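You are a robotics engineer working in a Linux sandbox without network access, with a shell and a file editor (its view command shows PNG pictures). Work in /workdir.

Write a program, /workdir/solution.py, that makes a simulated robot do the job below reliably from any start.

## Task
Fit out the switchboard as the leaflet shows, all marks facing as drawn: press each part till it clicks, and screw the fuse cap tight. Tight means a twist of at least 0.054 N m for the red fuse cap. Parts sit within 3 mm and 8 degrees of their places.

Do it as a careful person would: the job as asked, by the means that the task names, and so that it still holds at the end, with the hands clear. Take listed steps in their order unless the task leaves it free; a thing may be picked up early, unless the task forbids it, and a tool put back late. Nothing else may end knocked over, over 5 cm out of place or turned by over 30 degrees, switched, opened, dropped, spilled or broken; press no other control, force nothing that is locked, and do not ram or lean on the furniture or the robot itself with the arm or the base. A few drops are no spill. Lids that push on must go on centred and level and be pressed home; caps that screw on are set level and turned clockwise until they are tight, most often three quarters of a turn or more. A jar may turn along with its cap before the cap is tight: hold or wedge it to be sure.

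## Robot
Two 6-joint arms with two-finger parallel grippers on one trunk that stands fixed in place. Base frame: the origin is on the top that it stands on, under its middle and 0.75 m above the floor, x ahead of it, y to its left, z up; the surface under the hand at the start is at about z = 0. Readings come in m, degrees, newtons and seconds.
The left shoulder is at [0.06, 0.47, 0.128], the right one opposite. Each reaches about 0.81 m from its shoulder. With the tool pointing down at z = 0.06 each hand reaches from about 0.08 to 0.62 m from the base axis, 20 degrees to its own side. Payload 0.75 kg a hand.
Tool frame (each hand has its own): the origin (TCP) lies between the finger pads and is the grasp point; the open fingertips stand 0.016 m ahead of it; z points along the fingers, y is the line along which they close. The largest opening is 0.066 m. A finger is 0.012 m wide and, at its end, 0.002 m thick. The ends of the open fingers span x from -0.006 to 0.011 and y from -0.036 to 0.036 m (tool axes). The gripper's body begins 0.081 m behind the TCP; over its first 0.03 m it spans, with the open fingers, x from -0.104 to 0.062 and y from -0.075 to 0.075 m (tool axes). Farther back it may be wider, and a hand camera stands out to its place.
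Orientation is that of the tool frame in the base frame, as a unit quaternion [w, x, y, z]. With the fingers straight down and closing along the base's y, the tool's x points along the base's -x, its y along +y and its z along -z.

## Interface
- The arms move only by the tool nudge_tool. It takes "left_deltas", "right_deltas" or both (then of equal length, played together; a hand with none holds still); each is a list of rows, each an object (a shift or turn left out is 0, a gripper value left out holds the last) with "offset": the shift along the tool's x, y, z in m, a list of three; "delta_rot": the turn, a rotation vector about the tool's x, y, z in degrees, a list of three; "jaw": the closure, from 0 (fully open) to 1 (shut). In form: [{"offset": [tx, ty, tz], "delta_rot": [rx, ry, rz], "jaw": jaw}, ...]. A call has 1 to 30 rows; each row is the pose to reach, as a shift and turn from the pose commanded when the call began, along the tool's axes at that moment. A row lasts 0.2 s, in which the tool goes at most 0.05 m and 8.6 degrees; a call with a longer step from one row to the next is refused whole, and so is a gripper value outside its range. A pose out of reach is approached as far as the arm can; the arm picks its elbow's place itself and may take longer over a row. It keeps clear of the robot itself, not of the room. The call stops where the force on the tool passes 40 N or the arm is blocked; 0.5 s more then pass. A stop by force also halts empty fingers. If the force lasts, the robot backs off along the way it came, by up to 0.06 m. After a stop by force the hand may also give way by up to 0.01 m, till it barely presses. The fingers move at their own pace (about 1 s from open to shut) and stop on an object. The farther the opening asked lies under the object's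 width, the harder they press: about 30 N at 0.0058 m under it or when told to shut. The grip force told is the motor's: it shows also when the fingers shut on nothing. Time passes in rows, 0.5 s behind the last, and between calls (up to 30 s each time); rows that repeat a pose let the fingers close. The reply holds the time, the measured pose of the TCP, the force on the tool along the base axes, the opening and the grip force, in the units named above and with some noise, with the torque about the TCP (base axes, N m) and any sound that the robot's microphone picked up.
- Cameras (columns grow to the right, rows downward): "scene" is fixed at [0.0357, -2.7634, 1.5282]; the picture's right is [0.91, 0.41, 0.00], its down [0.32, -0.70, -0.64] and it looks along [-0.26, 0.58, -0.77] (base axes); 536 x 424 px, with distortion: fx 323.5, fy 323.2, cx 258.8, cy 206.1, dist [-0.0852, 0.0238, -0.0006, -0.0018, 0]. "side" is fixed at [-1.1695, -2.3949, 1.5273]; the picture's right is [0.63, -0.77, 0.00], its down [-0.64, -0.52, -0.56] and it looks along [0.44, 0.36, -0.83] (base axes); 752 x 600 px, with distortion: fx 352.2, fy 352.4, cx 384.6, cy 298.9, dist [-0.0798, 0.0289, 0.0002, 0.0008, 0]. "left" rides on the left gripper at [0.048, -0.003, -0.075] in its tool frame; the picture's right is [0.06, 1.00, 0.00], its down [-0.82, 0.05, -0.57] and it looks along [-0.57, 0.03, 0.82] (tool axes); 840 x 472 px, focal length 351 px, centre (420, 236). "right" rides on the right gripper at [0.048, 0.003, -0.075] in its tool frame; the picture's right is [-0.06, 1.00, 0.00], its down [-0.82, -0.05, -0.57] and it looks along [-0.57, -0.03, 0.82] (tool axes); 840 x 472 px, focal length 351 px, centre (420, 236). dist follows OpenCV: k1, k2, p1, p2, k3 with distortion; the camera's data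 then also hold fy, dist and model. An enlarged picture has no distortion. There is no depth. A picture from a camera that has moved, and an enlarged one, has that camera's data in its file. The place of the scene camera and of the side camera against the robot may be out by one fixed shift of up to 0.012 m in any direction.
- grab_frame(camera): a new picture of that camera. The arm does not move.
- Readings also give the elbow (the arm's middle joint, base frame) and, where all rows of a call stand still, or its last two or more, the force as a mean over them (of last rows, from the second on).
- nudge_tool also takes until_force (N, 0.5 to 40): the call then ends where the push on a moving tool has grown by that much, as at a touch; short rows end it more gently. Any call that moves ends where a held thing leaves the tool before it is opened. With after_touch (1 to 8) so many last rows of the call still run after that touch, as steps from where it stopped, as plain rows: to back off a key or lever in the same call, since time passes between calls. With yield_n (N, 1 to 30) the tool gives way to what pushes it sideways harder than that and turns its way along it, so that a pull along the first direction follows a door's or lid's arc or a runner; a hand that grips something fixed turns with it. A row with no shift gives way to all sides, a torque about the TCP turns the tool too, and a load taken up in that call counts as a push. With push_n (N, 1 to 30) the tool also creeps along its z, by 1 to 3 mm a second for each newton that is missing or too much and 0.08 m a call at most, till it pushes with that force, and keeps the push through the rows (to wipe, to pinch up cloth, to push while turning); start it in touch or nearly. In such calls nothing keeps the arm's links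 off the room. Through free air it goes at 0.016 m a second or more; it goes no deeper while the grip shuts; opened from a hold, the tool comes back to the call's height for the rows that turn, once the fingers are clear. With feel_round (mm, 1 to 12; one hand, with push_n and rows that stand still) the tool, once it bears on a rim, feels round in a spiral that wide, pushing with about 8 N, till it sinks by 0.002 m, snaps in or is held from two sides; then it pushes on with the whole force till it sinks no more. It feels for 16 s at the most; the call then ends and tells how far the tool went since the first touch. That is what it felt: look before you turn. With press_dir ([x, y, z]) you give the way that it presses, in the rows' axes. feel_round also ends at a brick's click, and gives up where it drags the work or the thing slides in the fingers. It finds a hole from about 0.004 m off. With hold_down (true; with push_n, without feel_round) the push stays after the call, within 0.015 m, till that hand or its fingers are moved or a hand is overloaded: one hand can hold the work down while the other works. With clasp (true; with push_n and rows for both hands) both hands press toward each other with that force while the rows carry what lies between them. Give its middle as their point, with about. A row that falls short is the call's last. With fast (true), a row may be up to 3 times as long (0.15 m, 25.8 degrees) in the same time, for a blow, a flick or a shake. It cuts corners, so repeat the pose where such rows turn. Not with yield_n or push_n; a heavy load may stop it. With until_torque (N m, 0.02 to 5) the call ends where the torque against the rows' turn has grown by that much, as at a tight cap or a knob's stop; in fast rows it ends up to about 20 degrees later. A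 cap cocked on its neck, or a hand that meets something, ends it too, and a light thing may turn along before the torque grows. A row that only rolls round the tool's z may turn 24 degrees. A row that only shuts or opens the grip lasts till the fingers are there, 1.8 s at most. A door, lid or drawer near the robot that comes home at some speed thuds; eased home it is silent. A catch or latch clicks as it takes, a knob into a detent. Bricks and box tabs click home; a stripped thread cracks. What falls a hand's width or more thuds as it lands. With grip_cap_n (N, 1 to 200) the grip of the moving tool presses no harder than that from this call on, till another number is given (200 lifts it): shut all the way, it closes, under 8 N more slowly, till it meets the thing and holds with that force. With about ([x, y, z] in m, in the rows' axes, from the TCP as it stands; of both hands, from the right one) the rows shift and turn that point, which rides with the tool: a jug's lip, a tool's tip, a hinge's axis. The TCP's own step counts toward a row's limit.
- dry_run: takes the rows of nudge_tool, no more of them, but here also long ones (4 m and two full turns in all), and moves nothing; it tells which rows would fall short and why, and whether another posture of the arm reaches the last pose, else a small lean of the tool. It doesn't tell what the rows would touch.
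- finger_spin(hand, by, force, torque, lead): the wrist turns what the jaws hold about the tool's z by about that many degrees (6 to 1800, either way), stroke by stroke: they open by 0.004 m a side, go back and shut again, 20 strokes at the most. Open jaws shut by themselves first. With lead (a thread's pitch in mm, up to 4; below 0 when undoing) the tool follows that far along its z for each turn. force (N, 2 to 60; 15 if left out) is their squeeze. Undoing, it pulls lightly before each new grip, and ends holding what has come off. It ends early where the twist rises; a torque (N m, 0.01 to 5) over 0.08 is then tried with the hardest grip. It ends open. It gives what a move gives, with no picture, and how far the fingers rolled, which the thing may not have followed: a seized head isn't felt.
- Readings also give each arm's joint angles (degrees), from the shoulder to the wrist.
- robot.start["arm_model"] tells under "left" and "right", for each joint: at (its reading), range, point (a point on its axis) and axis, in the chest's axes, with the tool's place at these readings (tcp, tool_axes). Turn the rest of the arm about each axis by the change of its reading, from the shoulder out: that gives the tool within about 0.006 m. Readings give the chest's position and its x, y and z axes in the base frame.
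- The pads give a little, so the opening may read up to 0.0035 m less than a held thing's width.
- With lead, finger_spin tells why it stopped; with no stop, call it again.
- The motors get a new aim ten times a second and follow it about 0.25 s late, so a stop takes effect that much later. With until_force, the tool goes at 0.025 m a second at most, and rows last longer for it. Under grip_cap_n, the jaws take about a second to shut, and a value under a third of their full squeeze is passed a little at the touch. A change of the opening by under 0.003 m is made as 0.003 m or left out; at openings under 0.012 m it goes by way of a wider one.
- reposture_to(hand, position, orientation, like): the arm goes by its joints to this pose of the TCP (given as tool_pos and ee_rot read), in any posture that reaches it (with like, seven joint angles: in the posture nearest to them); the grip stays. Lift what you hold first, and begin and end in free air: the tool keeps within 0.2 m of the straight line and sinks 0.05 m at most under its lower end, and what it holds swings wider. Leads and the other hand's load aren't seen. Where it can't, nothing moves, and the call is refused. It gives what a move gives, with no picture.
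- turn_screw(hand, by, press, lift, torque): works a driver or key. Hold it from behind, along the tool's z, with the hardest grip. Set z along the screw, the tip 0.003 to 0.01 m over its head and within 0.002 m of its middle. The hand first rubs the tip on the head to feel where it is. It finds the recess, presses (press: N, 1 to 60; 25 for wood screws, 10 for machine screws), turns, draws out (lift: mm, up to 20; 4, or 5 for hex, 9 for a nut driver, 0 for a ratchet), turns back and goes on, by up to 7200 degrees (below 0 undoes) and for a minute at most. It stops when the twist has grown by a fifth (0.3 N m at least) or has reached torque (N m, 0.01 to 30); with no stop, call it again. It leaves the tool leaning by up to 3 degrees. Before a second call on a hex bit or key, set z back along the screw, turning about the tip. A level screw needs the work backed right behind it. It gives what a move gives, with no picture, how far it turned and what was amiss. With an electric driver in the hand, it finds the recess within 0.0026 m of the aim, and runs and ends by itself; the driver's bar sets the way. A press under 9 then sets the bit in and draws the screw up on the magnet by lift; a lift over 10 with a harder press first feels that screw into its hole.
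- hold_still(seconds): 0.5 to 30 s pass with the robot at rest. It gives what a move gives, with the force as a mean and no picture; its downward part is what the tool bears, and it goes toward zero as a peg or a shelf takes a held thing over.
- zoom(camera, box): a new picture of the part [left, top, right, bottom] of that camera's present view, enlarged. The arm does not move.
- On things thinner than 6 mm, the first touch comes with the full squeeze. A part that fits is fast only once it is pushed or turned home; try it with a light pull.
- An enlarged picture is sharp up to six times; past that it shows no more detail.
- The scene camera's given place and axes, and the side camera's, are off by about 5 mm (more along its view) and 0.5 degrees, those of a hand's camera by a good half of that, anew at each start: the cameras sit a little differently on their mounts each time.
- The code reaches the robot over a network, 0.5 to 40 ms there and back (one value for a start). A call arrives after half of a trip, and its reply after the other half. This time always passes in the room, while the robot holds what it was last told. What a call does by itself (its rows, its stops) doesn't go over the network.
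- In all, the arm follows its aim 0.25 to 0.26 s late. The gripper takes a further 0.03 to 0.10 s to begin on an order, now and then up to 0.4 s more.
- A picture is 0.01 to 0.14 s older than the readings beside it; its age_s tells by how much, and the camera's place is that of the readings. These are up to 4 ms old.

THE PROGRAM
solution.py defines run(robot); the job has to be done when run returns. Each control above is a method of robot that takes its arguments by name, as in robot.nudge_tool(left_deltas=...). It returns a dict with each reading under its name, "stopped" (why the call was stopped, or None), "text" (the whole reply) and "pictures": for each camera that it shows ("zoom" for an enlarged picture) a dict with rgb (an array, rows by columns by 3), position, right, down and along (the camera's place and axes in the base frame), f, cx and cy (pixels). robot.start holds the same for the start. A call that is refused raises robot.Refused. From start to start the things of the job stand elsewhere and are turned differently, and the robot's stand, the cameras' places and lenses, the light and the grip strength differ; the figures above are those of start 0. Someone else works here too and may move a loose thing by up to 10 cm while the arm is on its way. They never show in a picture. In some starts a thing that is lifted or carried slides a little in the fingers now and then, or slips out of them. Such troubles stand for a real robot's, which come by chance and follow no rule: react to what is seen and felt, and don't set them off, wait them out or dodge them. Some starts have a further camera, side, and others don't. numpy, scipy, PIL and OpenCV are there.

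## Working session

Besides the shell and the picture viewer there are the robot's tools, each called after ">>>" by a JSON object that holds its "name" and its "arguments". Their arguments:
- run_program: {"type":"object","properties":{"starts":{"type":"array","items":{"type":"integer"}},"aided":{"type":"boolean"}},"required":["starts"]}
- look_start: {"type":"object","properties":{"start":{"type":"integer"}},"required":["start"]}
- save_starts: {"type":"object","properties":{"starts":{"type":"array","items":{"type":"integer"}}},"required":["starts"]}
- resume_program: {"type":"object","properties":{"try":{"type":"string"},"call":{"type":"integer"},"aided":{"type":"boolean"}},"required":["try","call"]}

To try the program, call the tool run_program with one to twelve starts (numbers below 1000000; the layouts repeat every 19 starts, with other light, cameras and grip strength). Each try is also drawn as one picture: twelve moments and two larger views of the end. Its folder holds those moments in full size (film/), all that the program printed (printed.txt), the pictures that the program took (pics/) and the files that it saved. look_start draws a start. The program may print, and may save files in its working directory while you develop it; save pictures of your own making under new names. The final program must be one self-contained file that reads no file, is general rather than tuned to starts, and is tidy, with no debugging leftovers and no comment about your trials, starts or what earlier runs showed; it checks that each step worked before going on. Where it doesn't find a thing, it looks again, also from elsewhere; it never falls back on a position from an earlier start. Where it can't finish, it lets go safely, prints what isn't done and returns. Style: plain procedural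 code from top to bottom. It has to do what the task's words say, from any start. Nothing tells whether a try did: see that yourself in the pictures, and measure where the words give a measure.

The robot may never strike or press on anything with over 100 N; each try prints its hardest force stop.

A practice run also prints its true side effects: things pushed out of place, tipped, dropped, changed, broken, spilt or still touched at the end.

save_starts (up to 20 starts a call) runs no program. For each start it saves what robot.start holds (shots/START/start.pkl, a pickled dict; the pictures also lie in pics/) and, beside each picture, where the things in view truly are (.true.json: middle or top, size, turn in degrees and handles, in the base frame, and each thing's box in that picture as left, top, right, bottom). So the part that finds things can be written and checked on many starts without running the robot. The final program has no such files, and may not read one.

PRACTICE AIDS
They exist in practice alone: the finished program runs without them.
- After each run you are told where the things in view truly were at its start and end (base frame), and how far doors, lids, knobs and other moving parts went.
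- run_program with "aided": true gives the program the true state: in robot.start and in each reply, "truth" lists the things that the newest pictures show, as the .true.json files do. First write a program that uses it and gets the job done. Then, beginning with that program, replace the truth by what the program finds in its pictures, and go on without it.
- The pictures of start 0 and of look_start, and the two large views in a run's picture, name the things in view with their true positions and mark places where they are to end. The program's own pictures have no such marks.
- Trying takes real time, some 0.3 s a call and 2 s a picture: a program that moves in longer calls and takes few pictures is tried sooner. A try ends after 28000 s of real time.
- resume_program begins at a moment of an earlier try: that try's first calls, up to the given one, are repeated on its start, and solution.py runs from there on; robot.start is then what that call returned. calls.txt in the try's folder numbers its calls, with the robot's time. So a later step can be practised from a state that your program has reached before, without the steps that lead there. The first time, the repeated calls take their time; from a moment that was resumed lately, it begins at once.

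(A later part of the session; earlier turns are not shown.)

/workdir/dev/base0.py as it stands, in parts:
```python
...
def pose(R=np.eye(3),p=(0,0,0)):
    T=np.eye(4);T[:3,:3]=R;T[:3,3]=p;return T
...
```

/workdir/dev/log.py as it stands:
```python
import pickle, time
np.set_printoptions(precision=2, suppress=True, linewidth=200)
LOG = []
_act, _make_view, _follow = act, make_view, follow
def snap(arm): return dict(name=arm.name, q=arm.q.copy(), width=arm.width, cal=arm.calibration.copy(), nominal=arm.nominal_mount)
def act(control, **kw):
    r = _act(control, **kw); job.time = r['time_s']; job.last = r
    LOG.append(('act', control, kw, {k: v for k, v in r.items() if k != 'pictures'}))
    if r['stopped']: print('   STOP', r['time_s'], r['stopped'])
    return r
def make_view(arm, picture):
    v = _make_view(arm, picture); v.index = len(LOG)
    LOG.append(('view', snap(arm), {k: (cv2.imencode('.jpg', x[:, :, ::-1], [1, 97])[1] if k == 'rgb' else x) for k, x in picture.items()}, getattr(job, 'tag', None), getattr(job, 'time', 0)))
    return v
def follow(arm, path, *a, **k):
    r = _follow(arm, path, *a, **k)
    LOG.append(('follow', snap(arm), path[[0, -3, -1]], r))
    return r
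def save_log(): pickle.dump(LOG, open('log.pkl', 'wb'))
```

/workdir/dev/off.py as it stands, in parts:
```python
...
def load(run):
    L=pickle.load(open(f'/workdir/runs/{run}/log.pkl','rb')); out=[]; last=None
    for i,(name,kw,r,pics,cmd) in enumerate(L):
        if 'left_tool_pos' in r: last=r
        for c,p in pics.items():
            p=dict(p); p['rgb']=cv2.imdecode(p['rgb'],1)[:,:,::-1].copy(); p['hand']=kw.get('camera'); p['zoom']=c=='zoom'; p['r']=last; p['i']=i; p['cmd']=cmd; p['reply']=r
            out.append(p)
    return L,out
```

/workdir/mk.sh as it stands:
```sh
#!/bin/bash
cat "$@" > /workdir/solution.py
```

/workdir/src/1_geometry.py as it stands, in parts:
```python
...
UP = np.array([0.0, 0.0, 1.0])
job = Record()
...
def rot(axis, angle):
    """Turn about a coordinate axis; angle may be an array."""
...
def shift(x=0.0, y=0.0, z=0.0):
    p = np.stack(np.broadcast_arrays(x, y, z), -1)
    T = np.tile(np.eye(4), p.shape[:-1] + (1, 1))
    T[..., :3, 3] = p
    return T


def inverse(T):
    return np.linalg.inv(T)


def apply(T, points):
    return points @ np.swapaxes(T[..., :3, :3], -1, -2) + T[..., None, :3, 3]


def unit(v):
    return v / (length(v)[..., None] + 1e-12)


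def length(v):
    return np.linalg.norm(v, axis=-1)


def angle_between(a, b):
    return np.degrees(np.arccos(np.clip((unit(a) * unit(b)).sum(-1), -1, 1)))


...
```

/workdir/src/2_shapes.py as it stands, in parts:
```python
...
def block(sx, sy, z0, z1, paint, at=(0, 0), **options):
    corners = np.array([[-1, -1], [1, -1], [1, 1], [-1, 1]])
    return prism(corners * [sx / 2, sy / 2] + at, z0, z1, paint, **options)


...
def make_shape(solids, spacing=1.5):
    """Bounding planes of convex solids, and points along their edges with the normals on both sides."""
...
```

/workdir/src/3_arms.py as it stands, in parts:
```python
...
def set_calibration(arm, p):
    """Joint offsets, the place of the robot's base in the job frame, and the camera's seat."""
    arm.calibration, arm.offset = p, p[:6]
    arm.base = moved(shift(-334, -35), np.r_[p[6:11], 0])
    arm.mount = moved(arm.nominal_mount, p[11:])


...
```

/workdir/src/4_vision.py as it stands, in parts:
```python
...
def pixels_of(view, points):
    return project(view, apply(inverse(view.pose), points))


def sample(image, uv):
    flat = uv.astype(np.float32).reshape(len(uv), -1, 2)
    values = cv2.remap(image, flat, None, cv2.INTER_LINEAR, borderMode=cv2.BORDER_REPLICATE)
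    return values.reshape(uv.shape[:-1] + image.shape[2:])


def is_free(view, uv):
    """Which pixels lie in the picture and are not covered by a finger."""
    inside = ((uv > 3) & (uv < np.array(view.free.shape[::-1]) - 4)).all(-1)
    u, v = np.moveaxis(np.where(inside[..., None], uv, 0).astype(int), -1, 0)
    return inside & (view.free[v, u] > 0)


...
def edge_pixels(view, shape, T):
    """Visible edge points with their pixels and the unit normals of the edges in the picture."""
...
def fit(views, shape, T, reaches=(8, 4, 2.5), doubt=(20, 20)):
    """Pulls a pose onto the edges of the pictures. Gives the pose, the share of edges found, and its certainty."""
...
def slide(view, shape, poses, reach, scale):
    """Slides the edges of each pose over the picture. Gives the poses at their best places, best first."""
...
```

>>> {"name": "run_program", "arguments": {"starts": [19,22,23,27,28,29,31,32,33,35,36], "aided": true}}

```text
start 19: the program ran to its end; ended at 231 s after 162 calls; force stops 0; side effects: none; picture: runs/011_start19/film.png
truly, at the start (base frame, m): white switch middle [0.483, -0.247, 0.023], turned -61.0 degrees; white switch middle [0.38, -0.336, 0.023], turned 68.0 degrees; white switch middle [0.456, -0.447, 0.018], turned -107.0 degrees; white switch middle [0.292, -0.426, 0.023], turned -15.0 degrees; white switch middle [0.417, -0.149, 0.023], turned 34.0 degrees; white switch middle [0.539, -0.312, 0.011], turned 2.0 degrees; fan regulator middle [0.479, 0.06, 0.032], turned -88.0 degrees; orange pilot lamp middle [0.208, -0.245, 0.023], turned -143.0 degrees; black fuse holder middle [0.53, -0.399, 0.017], turned 0.0 degrees; grey blank middle [0.316, -0.227, 0.023], turned 36.0 degrees; green bell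 push middle [0.188, -0.367, 0.018], turned -165.0 degrees; blue charging port middle [0.394, -0.231, 0.023], turned -176.0 degrees; red switch middle [0.352, -0.161, 0.023], turned 154.0 degrees; three-pin outlet middle [0.462, -0.01, 0.027], turned 155.0 degrees; gold cover frame middle [0.394, 0.295, 0.03], turned -90.0 degrees; red fuse cap middle [0.272, 0.355, 0.022], turned 112.0 degrees
truly, at the end (base frame, m): white switch middle [0.483, -0.247, 0.023], turned -61.0 degrees; white switch middle [0.38, -0.336, 0.023], turned 68.0 degrees; white switch middle [0.456, -0.447, 0.018], turned -107.0 degrees; white switch middle [0.292, -0.426, 0.023], turned -15.0 degrees; white switch middle [0.539, -0.312, 0.011], turned 2.0 degrees; fan regulator middle [0.479, 0.06, 0.032], turned -88.0 degrees; orange pilot lamp middle [0.208, -0.245, 0.023], turned -143.0 degrees; black fuse holder middle [0.53, -0.399, 0.017], turned 0.0 degrees; grey blank middle [0.316, -0.227, 0.023], turned 36.0 degrees; green bell push middle [0.188, -0.367, 0.018], turned -165.0 degrees; blue charging port middle [0.394, -0.231, 0.023], turned -176.0 degrees; red switch middle [0.352, -0.161, 0.023], turned 154.0 degrees; three-pin outlet middle [0.462, -0.01, 0.027], turned 155.0 degrees; gold cover frame middle [0.394, 0.295, 0.03], turned -90.0 degrees; red fuse cap middle [0.272, 0.355, 0.022], turned 112.0 degrees; blue regulator knob middle [0.261, 0.413, 0.02], turned -45.0 degrees
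True True 17

start 22: the program ran to its end; ended at 264 s after 174 calls; force stops 0; side effects: none; picture: runs/011_start22/film.png
truly, at the start (base frame, m): ceramic fuse link middle [0.264, 0.285, 0.028], turned -90.0 degrees; white switch middle [0.354, -0.288, 0.023], turned -107.0 degrees; white switch middle [0.511, -0.192, 0.023], turned -12.0 degrees; white switch middle [0.343, -0.124, 0.023], turned -130.0 degrees; white switch middle [0.408, -0.08, 0.023], turned -164.0 degrees; white switch middle [0.454, -0.136, 0.023], turned 19.0 degrees; fan regulator middle [0.455, 0.123, 0.032], turned -90.0 degrees; orange pilot lamp middle [0.186, -0.092, 0.011], turned -179.0 degrees; black fuse holder middle [0.381, -0.176, 0.023], turned 89.0 degrees; green bell push middle [0.287, -0.274, 0.023], turned 97.0 degrees; red switch middle [0.332, -0.055, 0.023], turned 1.0 degrees; three-pin outlet middle [0.465, 0.001, 0.027], turned 179.0 degrees; gold cover frame middle [0.394, 0.395, 0.03], turned -90.0 degrees; teak switchboard case middle [0.334, 0.11, 0.034], turned -90.0 degrees; switchboard job board middle [0.359, 0.11, 0.016], turned -90.0 degrees; switchboard leaflet middle [0.629, 0.078, 0.133], turned -90.0 degrees
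truly, at the end (base frame, m): white switch middle [0.354, -0.288, 0.023], turned -107.0 degrees; white switch middle [0.24, -0.046, 0.023], turned 179.0 degrees; white switch middle [0.511, -0.192, 0.023], turned -12.0 degrees; white switch middle [0.343, -0.124, 0.023], turned -130.0 degrees; white switch middle [0.408, -0.08, 0.023], turned -164.0 degrees; white switch middle [0.454, -0.136, 0.023], turned 19.0 degrees; fan regulator middle [0.455, 0.123, 0.032], turned -90.0 degrees; orange pilot lamp middle [0.186, -0.092, 0.011], turned -179.0 degrees; black fuse holder middle [0.381, -0.176, 0.023], turned 89.0 degrees; grey blank middle [0.256, -0.32, 0.023], turned 59.0 degrees; green bell push middle [0.287, -0.274, 0.023], turned 97.0 degrees; blue charging port middle [0.505, -0.272, 0.023], turned 95.0 degrees; red switch middle [0.332, -0.055, 0.023], turned 1.0 degrees; three-pin outlet middle [0.465, 0.001, 0.027], turned 179.0 degrees; gold cover frame middle [0.394, 0.395, 0.03], turned -90.0 degrees; new armature middle [0.219, -0.61, 0.078], turned -90.0 degrees
True True 21
no view ('red-sealed bearing', array([-220.,  345., -175.]), -90.0, 0)
no view ('blue-sealed bearing', array([-220.,  275., -174.]), -90.0, 0)
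no view ('running capacitor', array([-220., -330., -165.]), -90.0, 0)

start 23: the program ran to its end; ended at 244 s after 166 calls; force stops 0; side effects: none; picture: runs/011_start23/film.png
truly, at the start (base frame, m): white switch middle [0.498, -0.311, 0.023], turned -173.0 degrees; white switch middle [0.312, -0.157, 0.023], turned -147.0 degrees; white switch middle [0.278, -0.346, 0.023], turned -94.0 degrees; white switch middle [0.184, -0.102, 0.015], turned 168.0 degrees; white switch middle [0.48, 0.016, 0.023], turned -12.0 degrees; white switch middle [0.37, -0.218, 0.023], turned -6.0 degrees; fan regulator middle [0.454, 0.135, 0.032], turned 170.0 degrees; orange pilot lamp middle [0.306, -0.427, 0.023], turned -64.0 degrees; grey blank middle [0.241, -0.207, 0.023], turned 2.0 degrees; blue charging port middle [0.232, -0.281, 0.023], turned 38.0 degrees; red switch middle [0.381, -0.145, 0.023], turned 160.0 degrees; three-pin outlet middle [0.465, -0.052, 0.027], turned -79.0 degrees; gold cover frame middle [0.394, 0.295, 0.03], turned -90.0 degrees; red fuse cap middle [0.283, 0.378, 0.022], turned 176.0 degrees; blue regulator knob middle [0.233, 0.409, 0.02], turned 115.0 degrees; teak switchboard case middle [0.334, 0.01, 0.034], turned -90.0 degrees
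truly, at the end (base frame, m): white switch middle [0.498, -0.311, 0.023], turned -173.0 degrees; white switch middle [0.312, -0.157, 0.023], turned -147.0 degrees; white switch middle [0.278, -0.346, 0.023], turned -94.0 degrees; white switch middle [0.184, -0.102, 0.015], turned 168.0 degrees; white switch middle [0.37, -0.218, 0.023], turned -6.0 degrees; fan regulator middle [0.454, 0.135, 0.032], turned 170.0 degrees; orange pilot lamp middle [0.306, -0.427, 0.023], turned -64.0 degrees; black fuse holder middle [0.448, -0.391, 0.023], turned 6.0 degrees; grey blank middle [0.241, -0.207, 0.023], turned 2.0 degrees; blue charging port middle [0.232, -0.281, 0.023], turned 38.0 degrees; red switch middle [0.381, -0.145, 0.023], turned 160.0 degrees; three-pin outlet middle [0.465, -0.052, 0.027], turned -79.0 degrees; gold cover frame middle [0.394, 0.295, 0.03], turned -90.0 degrees; red fuse cap middle [0.283, 0.378, 0.022], turned 176.0 degrees; blue regulator knob middle [0.233, 0.409, 0.02], turned 115.0 degrees; new armature middle [0.219, -0.71, 0.078], turned -90.0 degrees
True True 18

start 27: the program ran to its end; ended at 237 s after 170 calls; force stops 0; side effects: none; picture: runs/011_start27/film.png
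truly, at the start (base frame, m): white switch middle [0.24, -0.399, 0.016], turned -68.0 degrees; white switch middle [0.17, -0.238, 0.015], turned 169.0 degrees; white switch middle [0.503, -0.292, 0.023], turned 120.0 degrees; white switch middle [0.421, -0.281, 0.023], turned 112.0 degrees; white switch middle [0.454, -0.076, 0.023], turned -28.0 degrees; white switch middle [0.332, -0.231, 0.023], turned 108.0 degrees; fan regulator middle [0.462, 0.156, 0.032], turned -59.0 degrees; orange pilot lamp middle [0.332, -0.318, 0.023], turned 38.0 degrees; black fuse holder middle [0.526, -0.349, 0.015], turned 0.0 degrees; grey blank middle [0.408, -0.185, 0.023], turned 97.0 degrees; green bell push middle [0.218, -0.319, 0.023], turned -120.0 degrees; blue charging port middle [0.479, -0.207, 0.023], turned -68.0 degrees; red switch middle [0.354, -0.095, 0.023], turned 77.0 degrees; three-pin outlet middle [0.479, 0.01, 0.027], turned -3.0 degrees; gold cover frame middle [0.394, 0.345, 0.03], turned -90.0 degrees; red fuse cap middle [0.224, 0.04, 0.022], turned 169.0 degrees
truly, at the end (base frame, m): white switch middle [0.24, -0.399, 0.016], turned -68.0 degrees; white switch middle [0.17, -0.238, 0.015], turned 169.0 degrees; white switch middle [0.503, -0.292, 0.023], turned 120.0 degrees; white switch middle [0.421, -0.281, 0.023], turned 112.0 degrees; white switch middle [0.454, -0.076, 0.023], turned -28.0 degrees; white switch middle [0.332, -0.231, 0.023], turned 108.0 degrees; fan regulator middle [0.462, 0.156, 0.032], turned -59.0 degrees; orange pilot lamp middle [0.332, -0.318, 0.023], turned 38.0 degrees; black fuse holder middle [0.526, -0.349, 0.015], turned 0.0 degrees; green bell push middle [0.218, -0.319, 0.023], turned -120.0 degrees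; blue charging port middle [0.479, -0.207, 0.023], turned -68.0 degrees; red switch middle [0.354, -0.095, 0.023], turned 77.0 degrees; three-pin outlet middle [0.479, 0.01, 0.027], turned -3.0 degrees; gold cover frame middle [0.394, 0.345, 0.03], turned -90.0 degrees; red fuse cap middle [0.224, 0.04, 0.022], turned 169.0 degrees; blue regulator knob middle [0.21, 0.145, 0.02], turned 149.0 degrees
True True 18

start 28: the program ran to its end; ended at 266 s after 172 calls; force stops 0; side effects: none; picture: runs/011_start28/film.png
truly, at the start (base frame, m): white switch middle [0.21, 0.213, 0.023], turned -131.0 degrees; white switch middle [0.211, -0.189, 0.023], turned -87.0 degrees; white switch middle [0.316, -0.14, 0.023], turned -122.0 degrees; white switch middle [0.527, -0.143, 0.018], turned -16.0 degrees; white switch middle [0.425, -0.077, 0.023], turned -93.0 degrees; white switch middle [0.492, -0.344, 0.016], turned -91.0 degrees; fan regulator middle [0.466, 0.241, 0.032], turned -178.0 degrees; orange pilot lamp middle [0.243, -0.284, 0.023], turned 151.0 degrees; black fuse holder middle [0.518, -0.285, 0.021], turned 0.0 degrees; grey blank middle [0.279, -0.05, 0.023], turned -2.0 degrees; green bell push middle [0.381, -0.353, 0.011], turned -85.0 degrees; blue charging port middle [0.439, -0.14, 0.027], turned -89.0 degrees; red switch middle [0.359, -0.08, 0.029], turned 89.0 degrees; three-pin outlet middle [0.451, 0.099, 0.027], turned -83.0 degrees; gold cover frame middle [0.394, 0.395, 0.03], turned -90.0 degrees; red fuse cap middle [0.209, 0.36, 0.022], turned -148.0 degrees
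truly, at the end (base frame, m): white switch middle [0.21, 0.213, 0.023], turned -131.0 degrees; white switch middle [0.211, -0.189, 0.023], turned -87.0 degrees; white switch middle [0.316, -0.14, 0.023], turned -122.0 degrees; white switch middle [0.425, -0.077, 0.023], turned -93.0 degrees; white switch middle [0.492, -0.344, 0.016], turned -91.0 degrees; fan regulator middle [0.466, 0.241, 0.032], turned -178.0 degrees; orange pilot lamp middle [0.243, -0.284, 0.023], turned 151.0 degrees; grey blank middle [0.279, -0.05, 0.023], turned -2.0 degrees; green bell push middle [0.381, -0.353, 0.011], turned -85.0 degrees; blue charging port middle [0.439, -0.14, 0.027], turned -89.0 degrees; red switch middle [0.359, -0.08, 0.029], turned 89.0 degrees; three-pin outlet middle [0.451, 0.099, 0.027], turned -83.0 degrees; gold cover frame middle [0.394, 0.395, 0.03], turned -90.0 degrees; red fuse cap middle [0.209, 0.36, 0.022], turned -148.0 degrees; blue regulator knob middle [0.267, 0.352, 0.02], turned -114.0 degrees; new armature middle [0.219, -0.61, 0.078], turned -90.0 degrees
True True 18

start 29: the program ran to its end; ended at 240 s after 166 calls; force stops 0; side effects: none; picture: runs/011_start29/film.png
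truly, at the start (base frame, m): white switch middle [0.501, -0.34, 0.023], turned -131.0 degrees; white switch middle [0.528, -0.406, 0.018], turned 0.0 degrees; white switch middle [0.185, -0.294, 0.011], turned -179.0 degrees; white switch middle [0.282, -0.233, 0.023], turned -61.0 degrees; white switch middle [0.488, -0.163, 0.023], turned 6.0 degrees; white switch middle [0.265, -0.34, 0.023], turned -29.0 degrees; fan regulator middle [0.461, 0.04, 0.032], turned -42.0 degrees; orange pilot lamp middle [0.187, -0.089, 0.017], turned -164.0 degrees; black fuse holder middle [0.341, -0.406, 0.023], turned 141.0 degrees; grey blank middle [0.455, -0.41, 0.023], turned 20.0 degrees; green bell push middle [0.193, -0.373, 0.019], turned 165.0 degrees; blue charging port middle [0.421, -0.237, 0.023], turned 24.0 degrees; red switch middle [0.359, -0.18, 0.029], turned 89.0 degrees; three-pin outlet middle [0.469, 0.133, 0.027], turned -55.0 degrees; gold cover frame middle [0.394, 0.295, 0.03], turned -90.0 degrees; blue regulator knob middle [0.249, 0.267, 0.02], turned 85.0 degrees
truly, at the end (base frame, m): white switch middle [0.501, -0.34, 0.023], turned -131.0 degrees; white switch middle [0.528, -0.406, 0.018], turned 0.0 degrees; white switch middle [0.185, -0.294, 0.011], turned -179.0 degrees; white switch middle [0.282, -0.233, 0.023], turned -61.0 degrees; white switch middle [0.488, -0.163, 0.023], turned 6.0 degrees; white switch middle [0.265, -0.34, 0.023], turned -29.0 degrees; fan regulator middle [0.461, 0.04, 0.032], turned -42.0 degrees; orange pilot lamp middle [0.187, -0.089, 0.017], turned -164.0 degrees; black fuse holder middle [0.341, -0.406, 0.023], turned 141.0 degrees; grey blank middle [0.455, -0.41, 0.023], turned 20.0 degrees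; green bell push middle [0.193, -0.373, 0.019], turned 165.0 degrees; blue charging port middle [0.421, -0.237, 0.023], turned 24.0 degrees; red switch middle [0.359, -0.18, 0.029], turned 89.0 degrees; three-pin outlet middle [0.469, 0.133, 0.027], turned -55.0 degrees; gold cover frame middle [0.394, 0.295, 0.03], turned -90.0 degrees; red fuse cap middle [0.188, 0.169, 0.01], turned 148.0 degrees
True True 18

start 31: the program ran to its end; ended at 242 s after 166 calls; force stops 0; side effects: none; picture: runs/011_start31/film.png
truly, at the start (base frame, m): white switch middle [0.339, -0.313, 0.023], turned 167.0 degrees; white switch middle [0.21, -0.343, 0.023], turned 27.0 degrees; white switch middle [0.384, -0.356, 0.023], turned -3.0 degrees; white switch middle [0.207, -0.137, 0.023], turned -124.0 degrees; white switch middle [0.426, -0.197, 0.023], turned -71.0 degrees; white switch middle [0.498, -0.421, 0.023], turned 151.0 degrees; fan regulator middle [0.466, 0.101, 0.032], turned 85.0 degrees; orange pilot lamp middle [0.506, -0.271, 0.023], turned 52.0 degrees; black fuse holder middle [0.252, -0.446, 0.018], turned -80.0 degrees; grey blank middle [0.333, -0.443, 0.017], turned -81.0 degrees; green bell push middle [0.206, -0.414, 0.023], turned 167.0 degrees; blue charging port middle [0.35, -0.245, 0.023], turned 33.0 degrees; red switch middle [0.359, -0.18, 0.029], turned 89.0 degrees; three-pin outlet middle [0.451, -0.138, 0.027], turned -4.0 degrees; gold cover frame middle [0.394, 0.295, 0.03], turned -90.0 degrees; red fuse cap middle [0.22, 0.214, 0.022], turned 148.0 degrees
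truly, at the end (base frame, m): white switch middle [0.339, -0.313, 0.023], turned 167.0 degrees; white switch middle [0.21, -0.343, 0.023], turned 27.0 degrees; white switch middle [0.384, -0.356, 0.023], turned -3.0 degrees; white switch middle [0.207, -0.137, 0.023], turned -124.0 degrees; white switch middle [0.426, -0.197, 0.023], turned -71.0 degrees; white switch middle [0.498, -0.421, 0.023], turned 151.0 degrees; fan regulator middle [0.466, 0.101, 0.032], turned 85.0 degrees; orange pilot lamp middle [0.506, -0.271, 0.023], turned 52.0 degrees; black fuse holder middle [0.252, -0.446, 0.018], turned -80.0 degrees; grey blank middle [0.333, -0.443, 0.017], turned -81.0 degrees; green bell push middle [0.206, -0.414, 0.023], turned 167.0 degrees; blue charging port middle [0.35, -0.245, 0.023], turned 33.0 degrees; red switch middle [0.359, -0.18, 0.029], turned 89.0 degrees; three-pin outlet middle [0.451, -0.138, 0.027], turned -4.0 degrees; gold cover frame middle [0.394, 0.295, 0.03], turned -90.0 degrees; red fuse cap middle [0.22, 0.214, 0.022], turned 148.0 degrees
True True 18

start 32: the program ran to its end; ended at 235 s after 166 calls; force stops 0; side effects: none; picture: runs/011_start32/film.png
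truly, at the start (base frame, m): white switch middle [0.214, 0.084, 0.023], turned -43.0 degrees; white switch middle [0.347, -0.332, 0.023], turned -116.0 degrees; white switch middle [0.215, -0.082, 0.023], turned 9.0 degrees; white switch middle [0.261, -0.36, 0.023], turned 85.0 degrees; white switch middle [0.446, 0.155, 0.023], turned -165.0 degrees; white switch middle [0.489, -0.261, 0.023], turned -7.0 degrees; fan regulator middle [0.461, 0.05, 0.032], turned 60.0 degrees; orange pilot lamp middle [0.218, -0.185, 0.023], turned 139.0 degrees; black fuse holder middle [0.291, -0.09, 0.023], turned 111.0 degrees; grey blank middle [0.184, -0.352, 0.017], turned 123.0 degrees; green bell push middle [0.325, -0.244, 0.023], turned 23.0 degrees; blue charging port middle [0.25, -0.25, 0.023], turned -68.0 degrees; red switch middle [0.359, -0.13, 0.029], turned 89.0 degrees; three-pin outlet middle [0.467, -0.062, 0.027], turned 0.0 degrees; gold cover frame middle [0.394, 0.345, 0.03], turned -90.0 degrees; blue regulator knob middle [0.266, 0.336, 0.02], turned -83.0 degrees
truly, at the end (base frame, m): white switch middle [0.214, 0.084, 0.023], turned -43.0 degrees; white switch middle [0.347, -0.332, 0.023], turned -116.0 degrees; white switch middle [0.215, -0.082, 0.023], turned 9.0 degrees; white switch middle [0.261, -0.36, 0.023], turned 85.0 degrees; white switch middle [0.446, 0.155, 0.023], turned -165.0 degrees; white switch middle [0.489, -0.261, 0.023], turned -7.0 degrees; fan regulator middle [0.461, 0.05, 0.032], turned 60.0 degrees; orange pilot lamp middle [0.218, -0.185, 0.023], turned 139.0 degrees; black fuse holder middle [0.291, -0.09, 0.023], turned 111.0 degrees; grey blank middle [0.184, -0.352, 0.017], turned 123.0 degrees; green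 bell push middle [0.325, -0.244, 0.023], turned 23.0 degrees; blue charging port middle [0.25, -0.25, 0.023], turned -68.0 degrees; red switch middle [0.359, -0.13, 0.029], turned 89.0 degrees; three-pin outlet middle [0.467, -0.062, 0.027], turned 0.0 degrees; gold cover frame middle [0.394, 0.345, 0.03], turned -90.0 degrees; blue regulator knob middle [0.266, 0.336, 0.02], turned -83.0 degrees
True True 18

start 33: the program ran to its end; ended at 267 s after 171 calls; force stops 0; side effects: none; picture: runs/011_start33/film.png
truly, at the start (base frame, m): ceramic fuse link middle [0.264, 0.285, 0.028], turned -90.0 degrees; white switch middle [0.19, 0.173, 0.016], turned 174.0 degrees; white switch middle [0.274, -0.078, 0.023], turned 23.0 degrees; white switch middle [0.527, -0.29, 0.019], turned -15.0 degrees; white switch middle [0.328, -0.348, 0.011], turned 88.0 degrees; white switch middle [0.421, -0.104, 0.023], turned -166.0 degrees; white switch middle [0.273, -0.185, 0.023], turned 135.0 degrees; fan regulator middle [0.479, 0.16, 0.032], turned -88.0 degrees; orange pilot lamp middle [0.175, -0.102, 0.015], turned 175.0 degrees; black fuse holder middle [0.527, -0.155, 0.019], turned 15.0 degrees; grey blank middle [0.528, -0.224, 0.015], turned 0.0 degrees; green bell push middle [0.232, -0.259, 0.023], turned -166.0 degrees; blue charging port middle [0.409, -0.314, 0.023], turned 40.0 degrees; red switch middle [0.359, -0.08, 0.029], turned 89.0 degrees; three-pin outlet middle [0.479, 0.06, 0.027], turned -3.0 degrees; gold cover frame middle [0.394, 0.395, 0.03], turned -90.0 degrees
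truly, at the end (base frame, m): white switch middle [0.19, 0.173, 0.016], turned 174.0 degrees; white switch middle [0.245, -0.086, 0.023], turned 24.0 degrees; white switch middle [0.527, -0.29, 0.019], turned -15.0 degrees; white switch middle [0.328, -0.348, 0.011], turned 88.0 degrees; white switch middle [0.421, -0.104, 0.023], turned -166.0 degrees; white switch middle [0.273, -0.185, 0.023], turned 135.0 degrees; fan regulator middle [0.479, 0.16, 0.032], turned -88.0 degrees; orange pilot lamp middle [0.175, -0.102, 0.015], turned 175.0 degrees; black fuse holder middle [0.527, -0.155, 0.019], turned 15.0 degrees; grey blank middle [0.528, -0.224, 0.015], turned 0.0 degrees; green bell push middle [0.232, -0.259, 0.023], turned -166.0 degrees; blue charging port middle [0.409, -0.314, 0.023], turned 40.0 degrees; red switch middle [0.359, -0.08, 0.029], turned 89.0 degrees; three-pin outlet middle [0.479, 0.06, 0.027], turned -3.0 degrees; gold cover frame middle [0.394, 0.395, 0.03], turned -90.0 degrees; red fuse cap middle [0.163, 0.339, 0.01], turned -8.0 degrees
True True 17

start 35: the program ran to its end; ended at 228 s after 161 calls; force stops 0; side effects: none; picture: runs/011_start35/film.png
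truly, at the start (base frame, m): white switch middle [0.384, -0.241, 0.023], turned -134.0 degrees; white switch middle [0.496, -0.372, 0.023], turned -28.0 degrees; white switch middle [0.351, -0.332, 0.023], turned 6.0 degrees; white switch middle [0.236, -0.238, 0.023], turned 169.0 degrees; white switch middle [0.475, -0.189, 0.023], turned 142.0 degrees; white switch middle [0.233, -0.314, 0.023], turned 90.0 degrees; fan regulator middle [0.484, 0.127, 0.032], turned 99.0 degrees; orange pilot lamp middle [0.211, -0.086, 0.023], turned -83.0 degrees; black fuse holder middle [0.43, -0.418, 0.023], turned -114.0 degrees; grey blank middle [0.22, -0.15, 0.023], turned -30.0 degrees; green bell push middle [0.404, -0.323, 0.023], turned 126.0 degrees; blue charging port middle [0.207, -0.392, 0.022], turned 172.0 degrees; red switch middle [0.38, -0.168, 0.023], turned -176.0 degrees; three-pin outlet middle [0.479, -0.04, 0.027], turned -3.0 degrees; gold cover frame middle [0.394, 0.295, 0.03], turned -90.0 degrees; red fuse cap middle [0.219, 0.382, 0.022], turned 49.0 degrees
truly, at the end (base frame, m): white switch middle [0.384, -0.241, 0.023], turned -134.0 degrees; white switch middle [0.496, -0.372, 0.023], turned -28.0 degrees; white switch middle [0.351, -0.332, 0.023], turned 6.0 degrees; white switch middle [0.236, -0.238, 0.023], turned 169.0 degrees; white switch middle [0.475, -0.189, 0.023], turned 142.0 degrees; white switch middle [0.233, -0.314, 0.023], turned 90.0 degrees; fan regulator middle [0.484, 0.127, 0.032], turned 99.0 degrees; orange pilot lamp middle [0.211, -0.086, 0.023], turned -83.0 degrees; black fuse holder middle [0.43, -0.418, 0.023], turned -114.0 degrees; grey blank middle [0.22, -0.15, 0.023], turned -30.0 degrees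; green bell push middle [0.404, -0.323, 0.023], turned 126.0 degrees; blue charging port middle [0.207, -0.392, 0.022], turned 172.0 degrees; red switch middle [0.38, -0.168, 0.023], turned -176.0 degrees; three-pin outlet middle [0.479, -0.04, 0.027], turned -3.0 degrees; gold cover frame middle [0.394, 0.295, 0.03], turned -90.0 degrees; red fuse cap middle [0.219, 0.382, 0.022], turned 49.0 degrees
True True 17

start 36: the program ran to its end; ended at 253 s after 171 calls; force stops 0; side effects: none; picture: runs/011_start36/film.png
truly, at the start (base frame, m): white switch middle [0.206, -0.353, 0.023], turned -31.0 degrees; white switch middle [0.431, -0.395, 0.023], turned 37.0 degrees; white switch middle [0.187, -0.126, 0.018], turned -163.0 degrees; white switch middle [0.339, -0.41, 0.023], turned -173.0 degrees; white switch middle [0.484, -0.195, 0.023], turned 82.0 degrees; white switch middle [0.306, -0.469, 0.023], turned 177.0 degrees; fan regulator middle [0.465, 0.058, 0.032], turned 47.0 degrees; orange pilot lamp middle [0.174, -0.042, 0.015], turned 156.0 degrees; black fuse holder middle [0.418, -0.492, 0.019], turned -90.0 degrees; grey blank middle [0.296, -0.24, 0.023], turned 7.0 degrees; green bell push middle [0.286, -0.34, 0.023], turned -108.0 degrees; blue charging port middle [0.191, -0.258, 0.018], turned -168.0 degrees; red switch middle [0.381, -0.266, 0.023], turned -144.0 degrees; three-pin outlet middle [0.47, -0.019, 0.027], turned 176.0 degrees; gold cover frame middle [0.394, 0.245, 0.03], turned -90.0 degrees; red fuse cap middle [0.164, 0.156, 0.01], turned -101.0 degrees
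truly, at the end (base frame, m): white switch middle [0.206, -0.353, 0.023], turned -31.0 degrees; white switch middle [0.431, -0.395, 0.023], turned 37.0 degrees; white switch middle [0.187, -0.126, 0.018], turned -163.0 degrees; white switch middle [0.339, -0.41, 0.023], turned -173.0 degrees; white switch middle [0.484, -0.195, 0.023], turned 82.0 degrees; white switch middle [0.306, -0.469, 0.023], turned 177.0 degrees; fan regulator middle [0.465, 0.058, 0.032], turned 47.0 degrees; orange pilot lamp middle [0.174, -0.042, 0.015], turned 156.0 degrees; black fuse holder middle [0.418, -0.492, 0.019], turned -90.0 degrees; grey blank middle [0.296, -0.24, 0.023], turned 7.0 degrees; green bell push middle [0.286, -0.34, 0.023], turned -108.0 degrees; blue charging port middle [0.191, -0.258, 0.018], turned -168.0 degrees; red switch middle [0.381, -0.266, 0.023], turned -144.0 degrees; three-pin outlet middle [0.47, -0.019, 0.027], turned 176.0 degrees; gold cover frame middle [0.394, 0.245, 0.03], turned -90.0 degrees; red fuse cap middle [0.164, 0.156, 0.01], turned -101.0 degrees
True True 17
```

```bash
cd /workdir
cat > dev/lab.py <<'E'
import glob, pickle, time, sys
for f in sorted(glob.glob('/workdir/src/[1-8]*.py')): exec(compile(open(f).read(), f, 'exec'))
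np.set_printoptions(precision=2, suppress=True, linewidth=200)
def fake_arm(s, cal=None):
    arm = Record(name=s['name'], side=1 if s['name'] == 'left' else -1, q=s['q'], width=s['width'], nominal_mount=s['nominal'], held=None, command=None, sights=[], focal=351.4, centre=np.array([419.5, 235.5]), size=np.array([840, 472]))
    arm.shoulder = np.array([60, 470 * arm.side, 128.0]); set_calibration(arm, s['cal'] if cal is None else cal); return arm
def load(run):
    L = pickle.load(open(glob.glob(f'/workdir/runs/{run}/log.pkl')[0], 'rb'))
    cal = {e[1]['name']: e[1] for e in L if e[0] == 'view'}
    job.arms = [fake_arm(cal[n]) for n in ('left', 'right') if n in cal]; job.parts = []
    return L
def view_of(L, i, final=False):
    e = L[i]; p = dict(e[2]); p['rgb'] = cv2.imdecode(p['rgb'], 1)[:, :, ::-1].copy()
    arm = fake_arm(e[1], [a for a in job.arms if a.name == e[1]['name']][0].calibration if final else None)
    v = make_view(arm, p); v.rgb = p['rgb']; v.tag = e[3]; v.arm = arm; v.index = i; return v
def views(L, pick=lambda tag: True):
    return [view_of(L, i) for i, e in enumerate(L) if e[0] == 'view' and pick(e[3])]
def bgr(v): return v.rgb[:, :, ::-1].copy()
def draw(v, shape, T, img=None, col=(0, 255, 0), r=12):
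    img = bgr(v) if img is None else img
    for x, y in edge_pixels(v, shape, T)[1]:
        if abs(x) < 5000 and abs(y) < 5000: cv2.circle(img, (int(x * 16), int(y * 16)), r, col, -1, cv2.LINE_AA, 4)
    return img
def crop(v, img, point, span, size=256):
    u = pixels_of(v, point[None])[0]; d = apply(inverse(v.pose), point[None])[0, 2]; k = size / (span * v.focal / d)
    return cv2.warpAffine(img, np.array([[-k, 0, size / 2 + k * u[0]], [0, -k, size / 2 + k * u[1]]]), (size, size), flags=cv2.INTER_CUBIC)
def label(img, s):
    img = np.ascontiguousarray(img)
    for k, line in enumerate(str(s).split('\n')): cv2.putText(img, line, (3, 13 + 14 * k), 0, 0.45, (0, 0, 0), 3); cv2.putText(img, line, (3, 13 + 14 * k), 0, 0.45, (0, 255, 255), 1)
    return img
def mosaic(ims, cols, scale=1.0, out='/workdir/v/a.jpg'):
    ims = [cv2.resize(i, None, fx=scale, fy=scale, interpolation=cv2.INTER_AREA) for i in ims]
    while len(ims) % cols: ims.append(ims[0] * 0)
    cv2.imwrite(out, np.vstack([np.hstack(ims[i:i + cols]) for i in range(0, len(ims), cols)]), [1, 90])
def ortho(v, z, x=(-330, 300), y=(-650, 520), res=1.0):
    gx, gy = np.meshgrid(np.arange(x[1], x[0], -res), np.arange(y[1], y[0], -res), indexing='ij')
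    P = np.stack([gx, gy, gx * 0 + z], -1); uv = pixels_of(v, P)
    return sample(v.image, uv), is_free(v, uv), unit(v.pose[:3, 3] - P)[..., 2]
DATA = ['011_start%d' % s for s in (19, 22, 23, 27, 28, 29, 31, 32, 33, 35, 36)]
E
cat > dev/t10.py <<'E'
exec(open('/workdir/dev/lab.py').read())
out=[]
for run in ('011_start28','011_start36'):
    L=load(run);V=views(L,lambda t:t in('survey','stand'))
    O=[ortho(v,12) for v in V];w=np.array([f*c for i,f,c in O]);k=w.argmax(0)
    im=np.take_along_axis(np.array([o[0] for o in O]),k[None,...,None],0)[0][...,::-1].astype(np.uint8).copy();im[w.max(0)<0.6]//=3
    for x in range(-300,300,100): cv2.line(im,(0,300-x),(15,300-x),(0,255,255));cv2.putText(im,str(x),(16,304-x),0,0.4,(0,255,255))
    for y in range(-600,520,100): cv2.line(im,(520-y,0),(520-y,15),(0,255,255));cv2.putText(im,str(y),(508-y,28),0,0.4,(0,255,255))
    out.append(im)
mosaic(out,1)
E
python3 dev/t10.py
```

```text
(no output)
```

View /workdir/v/a.jpg

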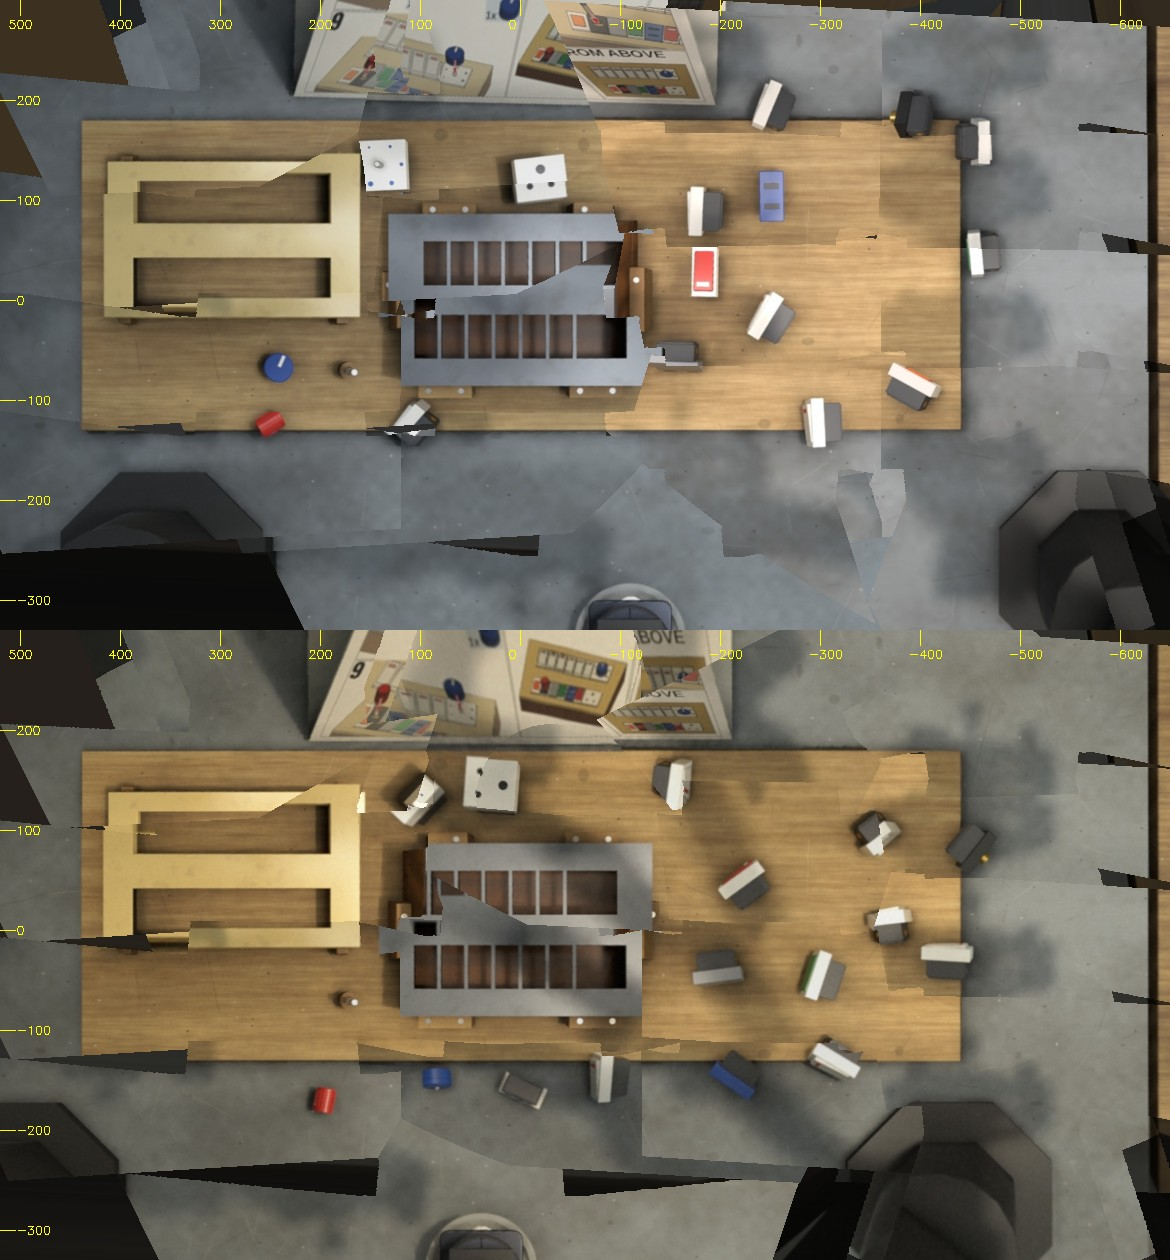

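```bash
cd /workdir; cat > dev/t11.py <<'E'
exec(open('/workdir/dev/lab.py').read())
out={}
for run in DATA:
    L=load(run)
    for i,e in enumerate(L):
        if e[0]=='view' and isinstance(e[3],tuple) and e[2]['f']>400:
            n=e[3][1][0]
            for key in ('knob','cap','port','link'):
                if n.endswith(key): 
                    v=view_of(L,i);out.setdefault(key,[]).append(label(crop(v,bgr(v),e[3][1][1],46 if key!='port' else 62,200),f'{run[9:]} {i} {e[3][1][2]:.0f} {e[3][1][3]}'))
print({k:len(v) for k,v in out.items()})
mosaic(out['knob'][:22]+out['cap'][:14]+out['port'][4:14]+out['link'][:2],8)
E
python3 dev/t11.py
```

```text
{'cap': 22, 'link': 22, 'port': 22, 'knob': 14}
```

View /workdir/v/a.jpg

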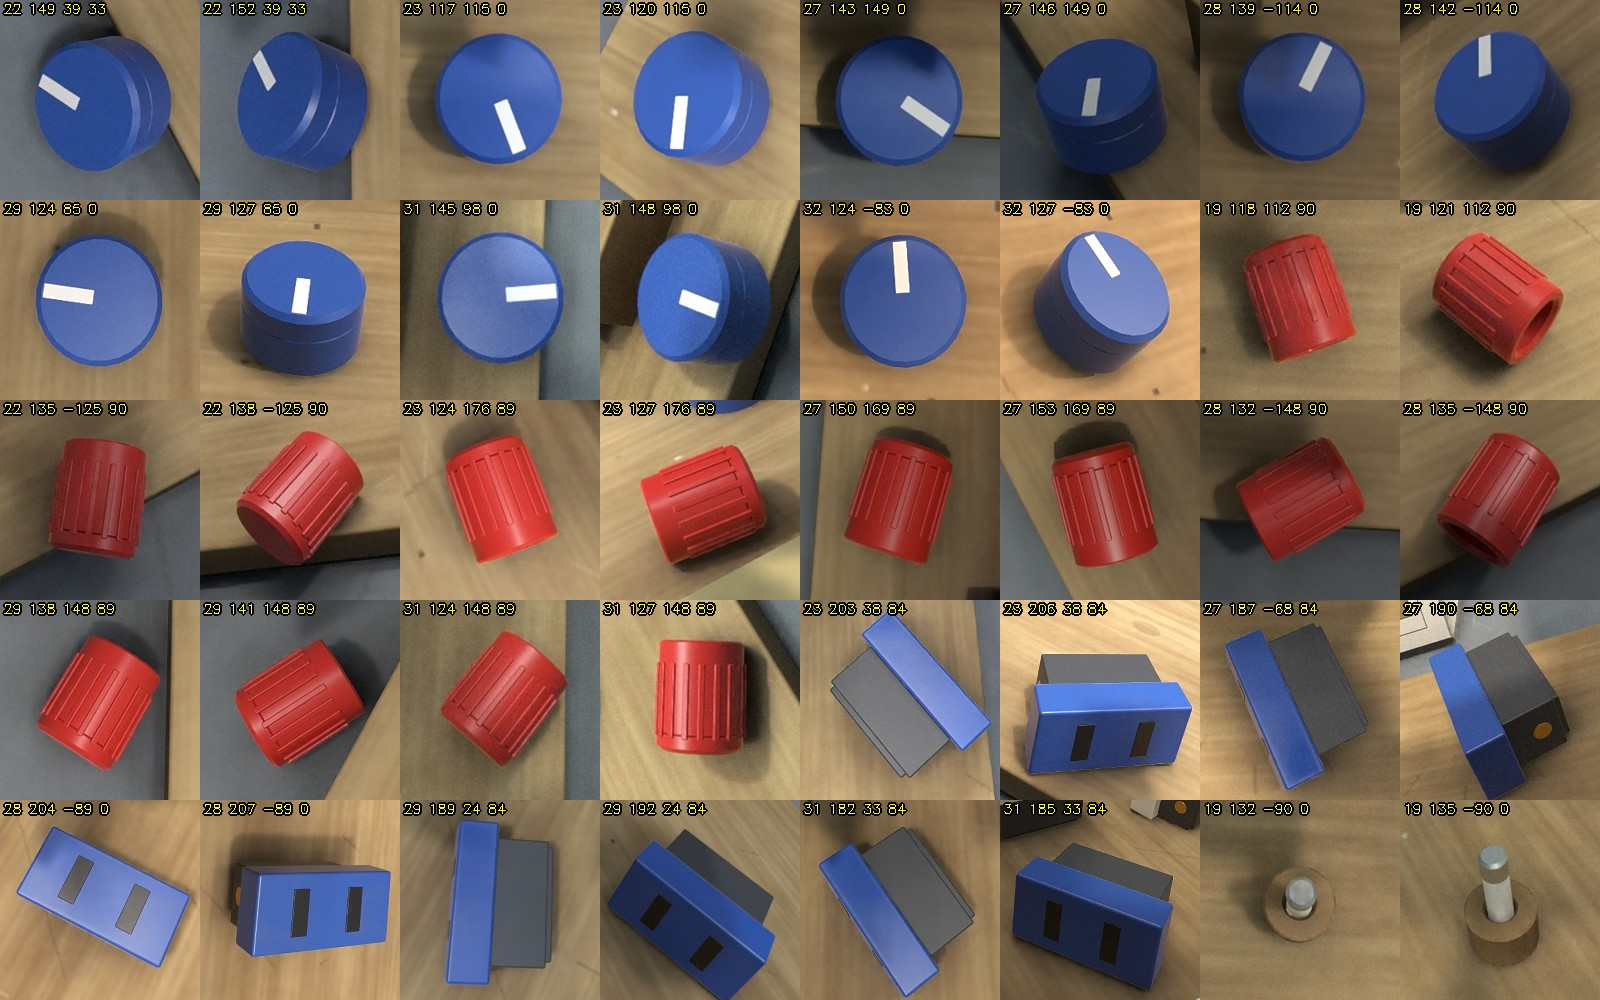

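```bash
cd /workdir; cat > dev/t12.py <<'E'
exec(open('/workdir/dev/lab.py').read())
def housing(w,paint):
    return [block(45,w,0,12,paint,fillet=0.5),block(36,w-2.6,-16,0,'dark',fillet=0.4),block(33,w-5.6,-18,-16,'dark',fillet=0.3)]
NARROW=make_shape(housing(21.6,'white'));WIDE=make_shape(housing(44.2,'white'))
def centred(shape,p,R): return shift(*p)@R@shift(*-(shape.corners.min(0)+shape.corners.max(0))/2)
def starts(shape,p):
    if shape is WIDE: return centred(shape,p,rot(Z,np.arange(0,180,15)))
    yaw,pitch,roll=np.array([(y,a,b) for a,b,top in ((0,0,180),(0,180,180),(0,84,360),(0,50,360),(0,118,360),(17,88,360),(-17,88,360)) for y in range(0,top,15)]).T
    return centred(shape,p,rot(Z,yaw)@rot(Y,pitch)@rot(X,roll))
res=[]
for run in DATA:
    L=load(run);by={}
    for i,e in enumerate(L):
        if e[0]=='view' and isinstance(e[3],tuple): by.setdefault((e[3][1][0],tuple(e[3][1][1])),[]).append(i)
    for (n,p),idx in by.items():
        if not any(k in n for k in('switch','lamp','holder','blank','bell','port','outlet','fan reg')) or len(idx)!=3: continue
        V=[view_of(L,i) for i in idx];shape=WIDE if 'outlet' in n or 'fan' in n else NARROW;p=np.array(p);t=time.process_time()
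        v=V[1];k=v.focal/length(v.pose[:3,3]-p)
        G=slide(v,shape,starts(shape,p),12*k,1.3/k)[:6];t1=time.process_time()-t
        F=[fit([v],shape,T,(2.5*k,1.2*k,0.6*k,0.4*k),(8,20)) for T in G];T,s,_=max(F,key=lambda f:f[1]);t2=time.process_time()-t
        T2,s2,_=fit(V[1:],shape,T,(8,4,2.5))
        tilt=angle_between(T2[:3,2],UP);tt=V[0].tag[1][3]
        res.append((run,n,idx,T2,s,s2,p,tt,V[0].tag[1][2]))
        if abs(tilt-tt)>3 or s2<0.45: print(run,n,idx,round(s,2),round(s2,2),round(tilt),tt,[f[1] for f in F].index(s))
print(t1,t2,len(res),np.percentile([r[4] for r in res],[1,10,50,90]),np.percentile([r[5] for r in res],[1,10,50,90]))
pickle.dump(res,open('dev/res12.pkl','wb'))
E
time python3 dev/t12.py
```

```text
011_start19 black fuse holder [217, 218, 221] 0.41 0.3 92 73 3
011_start22 red switch [176, 177, 180] 0.66 0.35 85 84 2
011_start22 blue charging port [227, 228, 231] 0.54 0.23 175 84 1
011_start23 white switch [151, 152, 155] 0.62 0.37 83 84 2
011_start27 three-pin outlet [156, 157, 160] 0.84 0.65 3 0 0
011_start27 red switch [170, 171, 174] 0.53 0.36 85 84 0
011_start27 white switch [207, 208, 211] 0.36 0.3 82 84 4
011_start28 red switch [189, 190, 193] 0.48 0.27 88 0 4
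011_start28 black fuse holder [231, 232, 235] 0.36 0.43 90 90 0
011_start29 white switch [167, 168, 171] 0.46 0.44 85 84 3
011_start29 red switch [174, 175, 178] 0.44 0.36 177 0 0
011_start29 white switch [223, 224, 227] 0.27 0.18 84 70 2
011_start29 black fuse holder [230, 231, 234] 0.64 0.3 176 90 1
011_start31 red switch [167, 168, 171] 0.52 0.34 178 0 0
011_start32 red switch [188, 189, 192] 0.4 0.25 174 0 0
011_start32 grey blank [230, 231, 234] 0.45 0.21 84 39 4
011_start33 white switch [174, 175, 178] 0.21 0.18 86 84 0
011_start33 blue charging port [237, 238, 241] 0.58 0.36 92 84 0
011_start35 white switch [174, 175, 178] 0.57 0.42 84 84 1
011_start35 white switch [181, 182, 185] 0.26 0.15 70 84 3
011_start35 black fuse holder [230, 231, 234] 0.67 0.44 90 90 3
011_start36 three-pin outlet [158, 159, 162] 0.82 0.38 1 0 0
011_start36 white switch [181, 182, 185] 0.37 0.34 96 84 4
011_start36 green bell push [209, 210, 213] 0.7 0.4 85 84 0
0.09461946699999757 0.14829146800000004 154 [0.27 0.45 0.68 0.85] [0.18 0.36 0.57 0.65]
real	0m30.330s
user	0m29.564s
sys	0m0.445s
```

```bash
cd /workdir; cat > dev/t13.py <<'E'
exec(open('/workdir/dev/lab.py').read())
res=pickle.load(open('dev/res12.pkl','rb'));best={};side={}
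for run in DATA:
    L=load(run)
    for r in res:
        if r[0]!=run or r[5]<0.5: continue
        for i in r[2][1:]:
            v=view_of(L,i);d=unit(apply(inverse(r[3]),v.pose[None,:3,3])[0]-[0,0,12])
            best.setdefault(r[1],[]).append((d[2],v,r[3]));side.setdefault(r[1],[]).append((abs(d[1])-3*abs(d[2]-0.03),v,r[3],np.sign(d[1])))
ims=[];g=np.arange(-25,25,1/6.)+1/12
def ticks(im):
    for k in range(0,301,30): cv2.line(im,(k,292),(k,300),(0,255,255));cv2.line(im,(0,k),(8,k),(0,255,255))
    return im
H={'white switch':14,'red switch':14,'orange pilot lamp':13.5,'green bell push':14,'blue charging port':12,'three-pin outlet':12,'fan regulator':12,'black fuse holder':19}
for n,z in H.items():
    c,v,T=max(best[n],key=lambda b:b[0]);x,y=np.meshgrid(g,-g)
    ims.append(label(ticks(sample(bgr(v),pixels_of(v,apply(T,np.stack([x,y,x*0+z],-1))))),f'{n} {c:.2f}'))
for n in ('white switch','red switch','orange pilot lamp','green bell push','black fuse holder'):
    c,v,T,s=max(side[n],key=lambda b:b[0]);x,z=np.meshgrid(g,-g)
    ims.append(label(ticks(sample(bgr(v),pixels_of(v,apply(T,np.stack([x,x*0+s*(8 if 'hold' not in n else 0),z],-1))))),f'{n} {c:.2f}'))
mosaic(ims,5)
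E
python3 dev/t13.py
```

```text
(no output)
```

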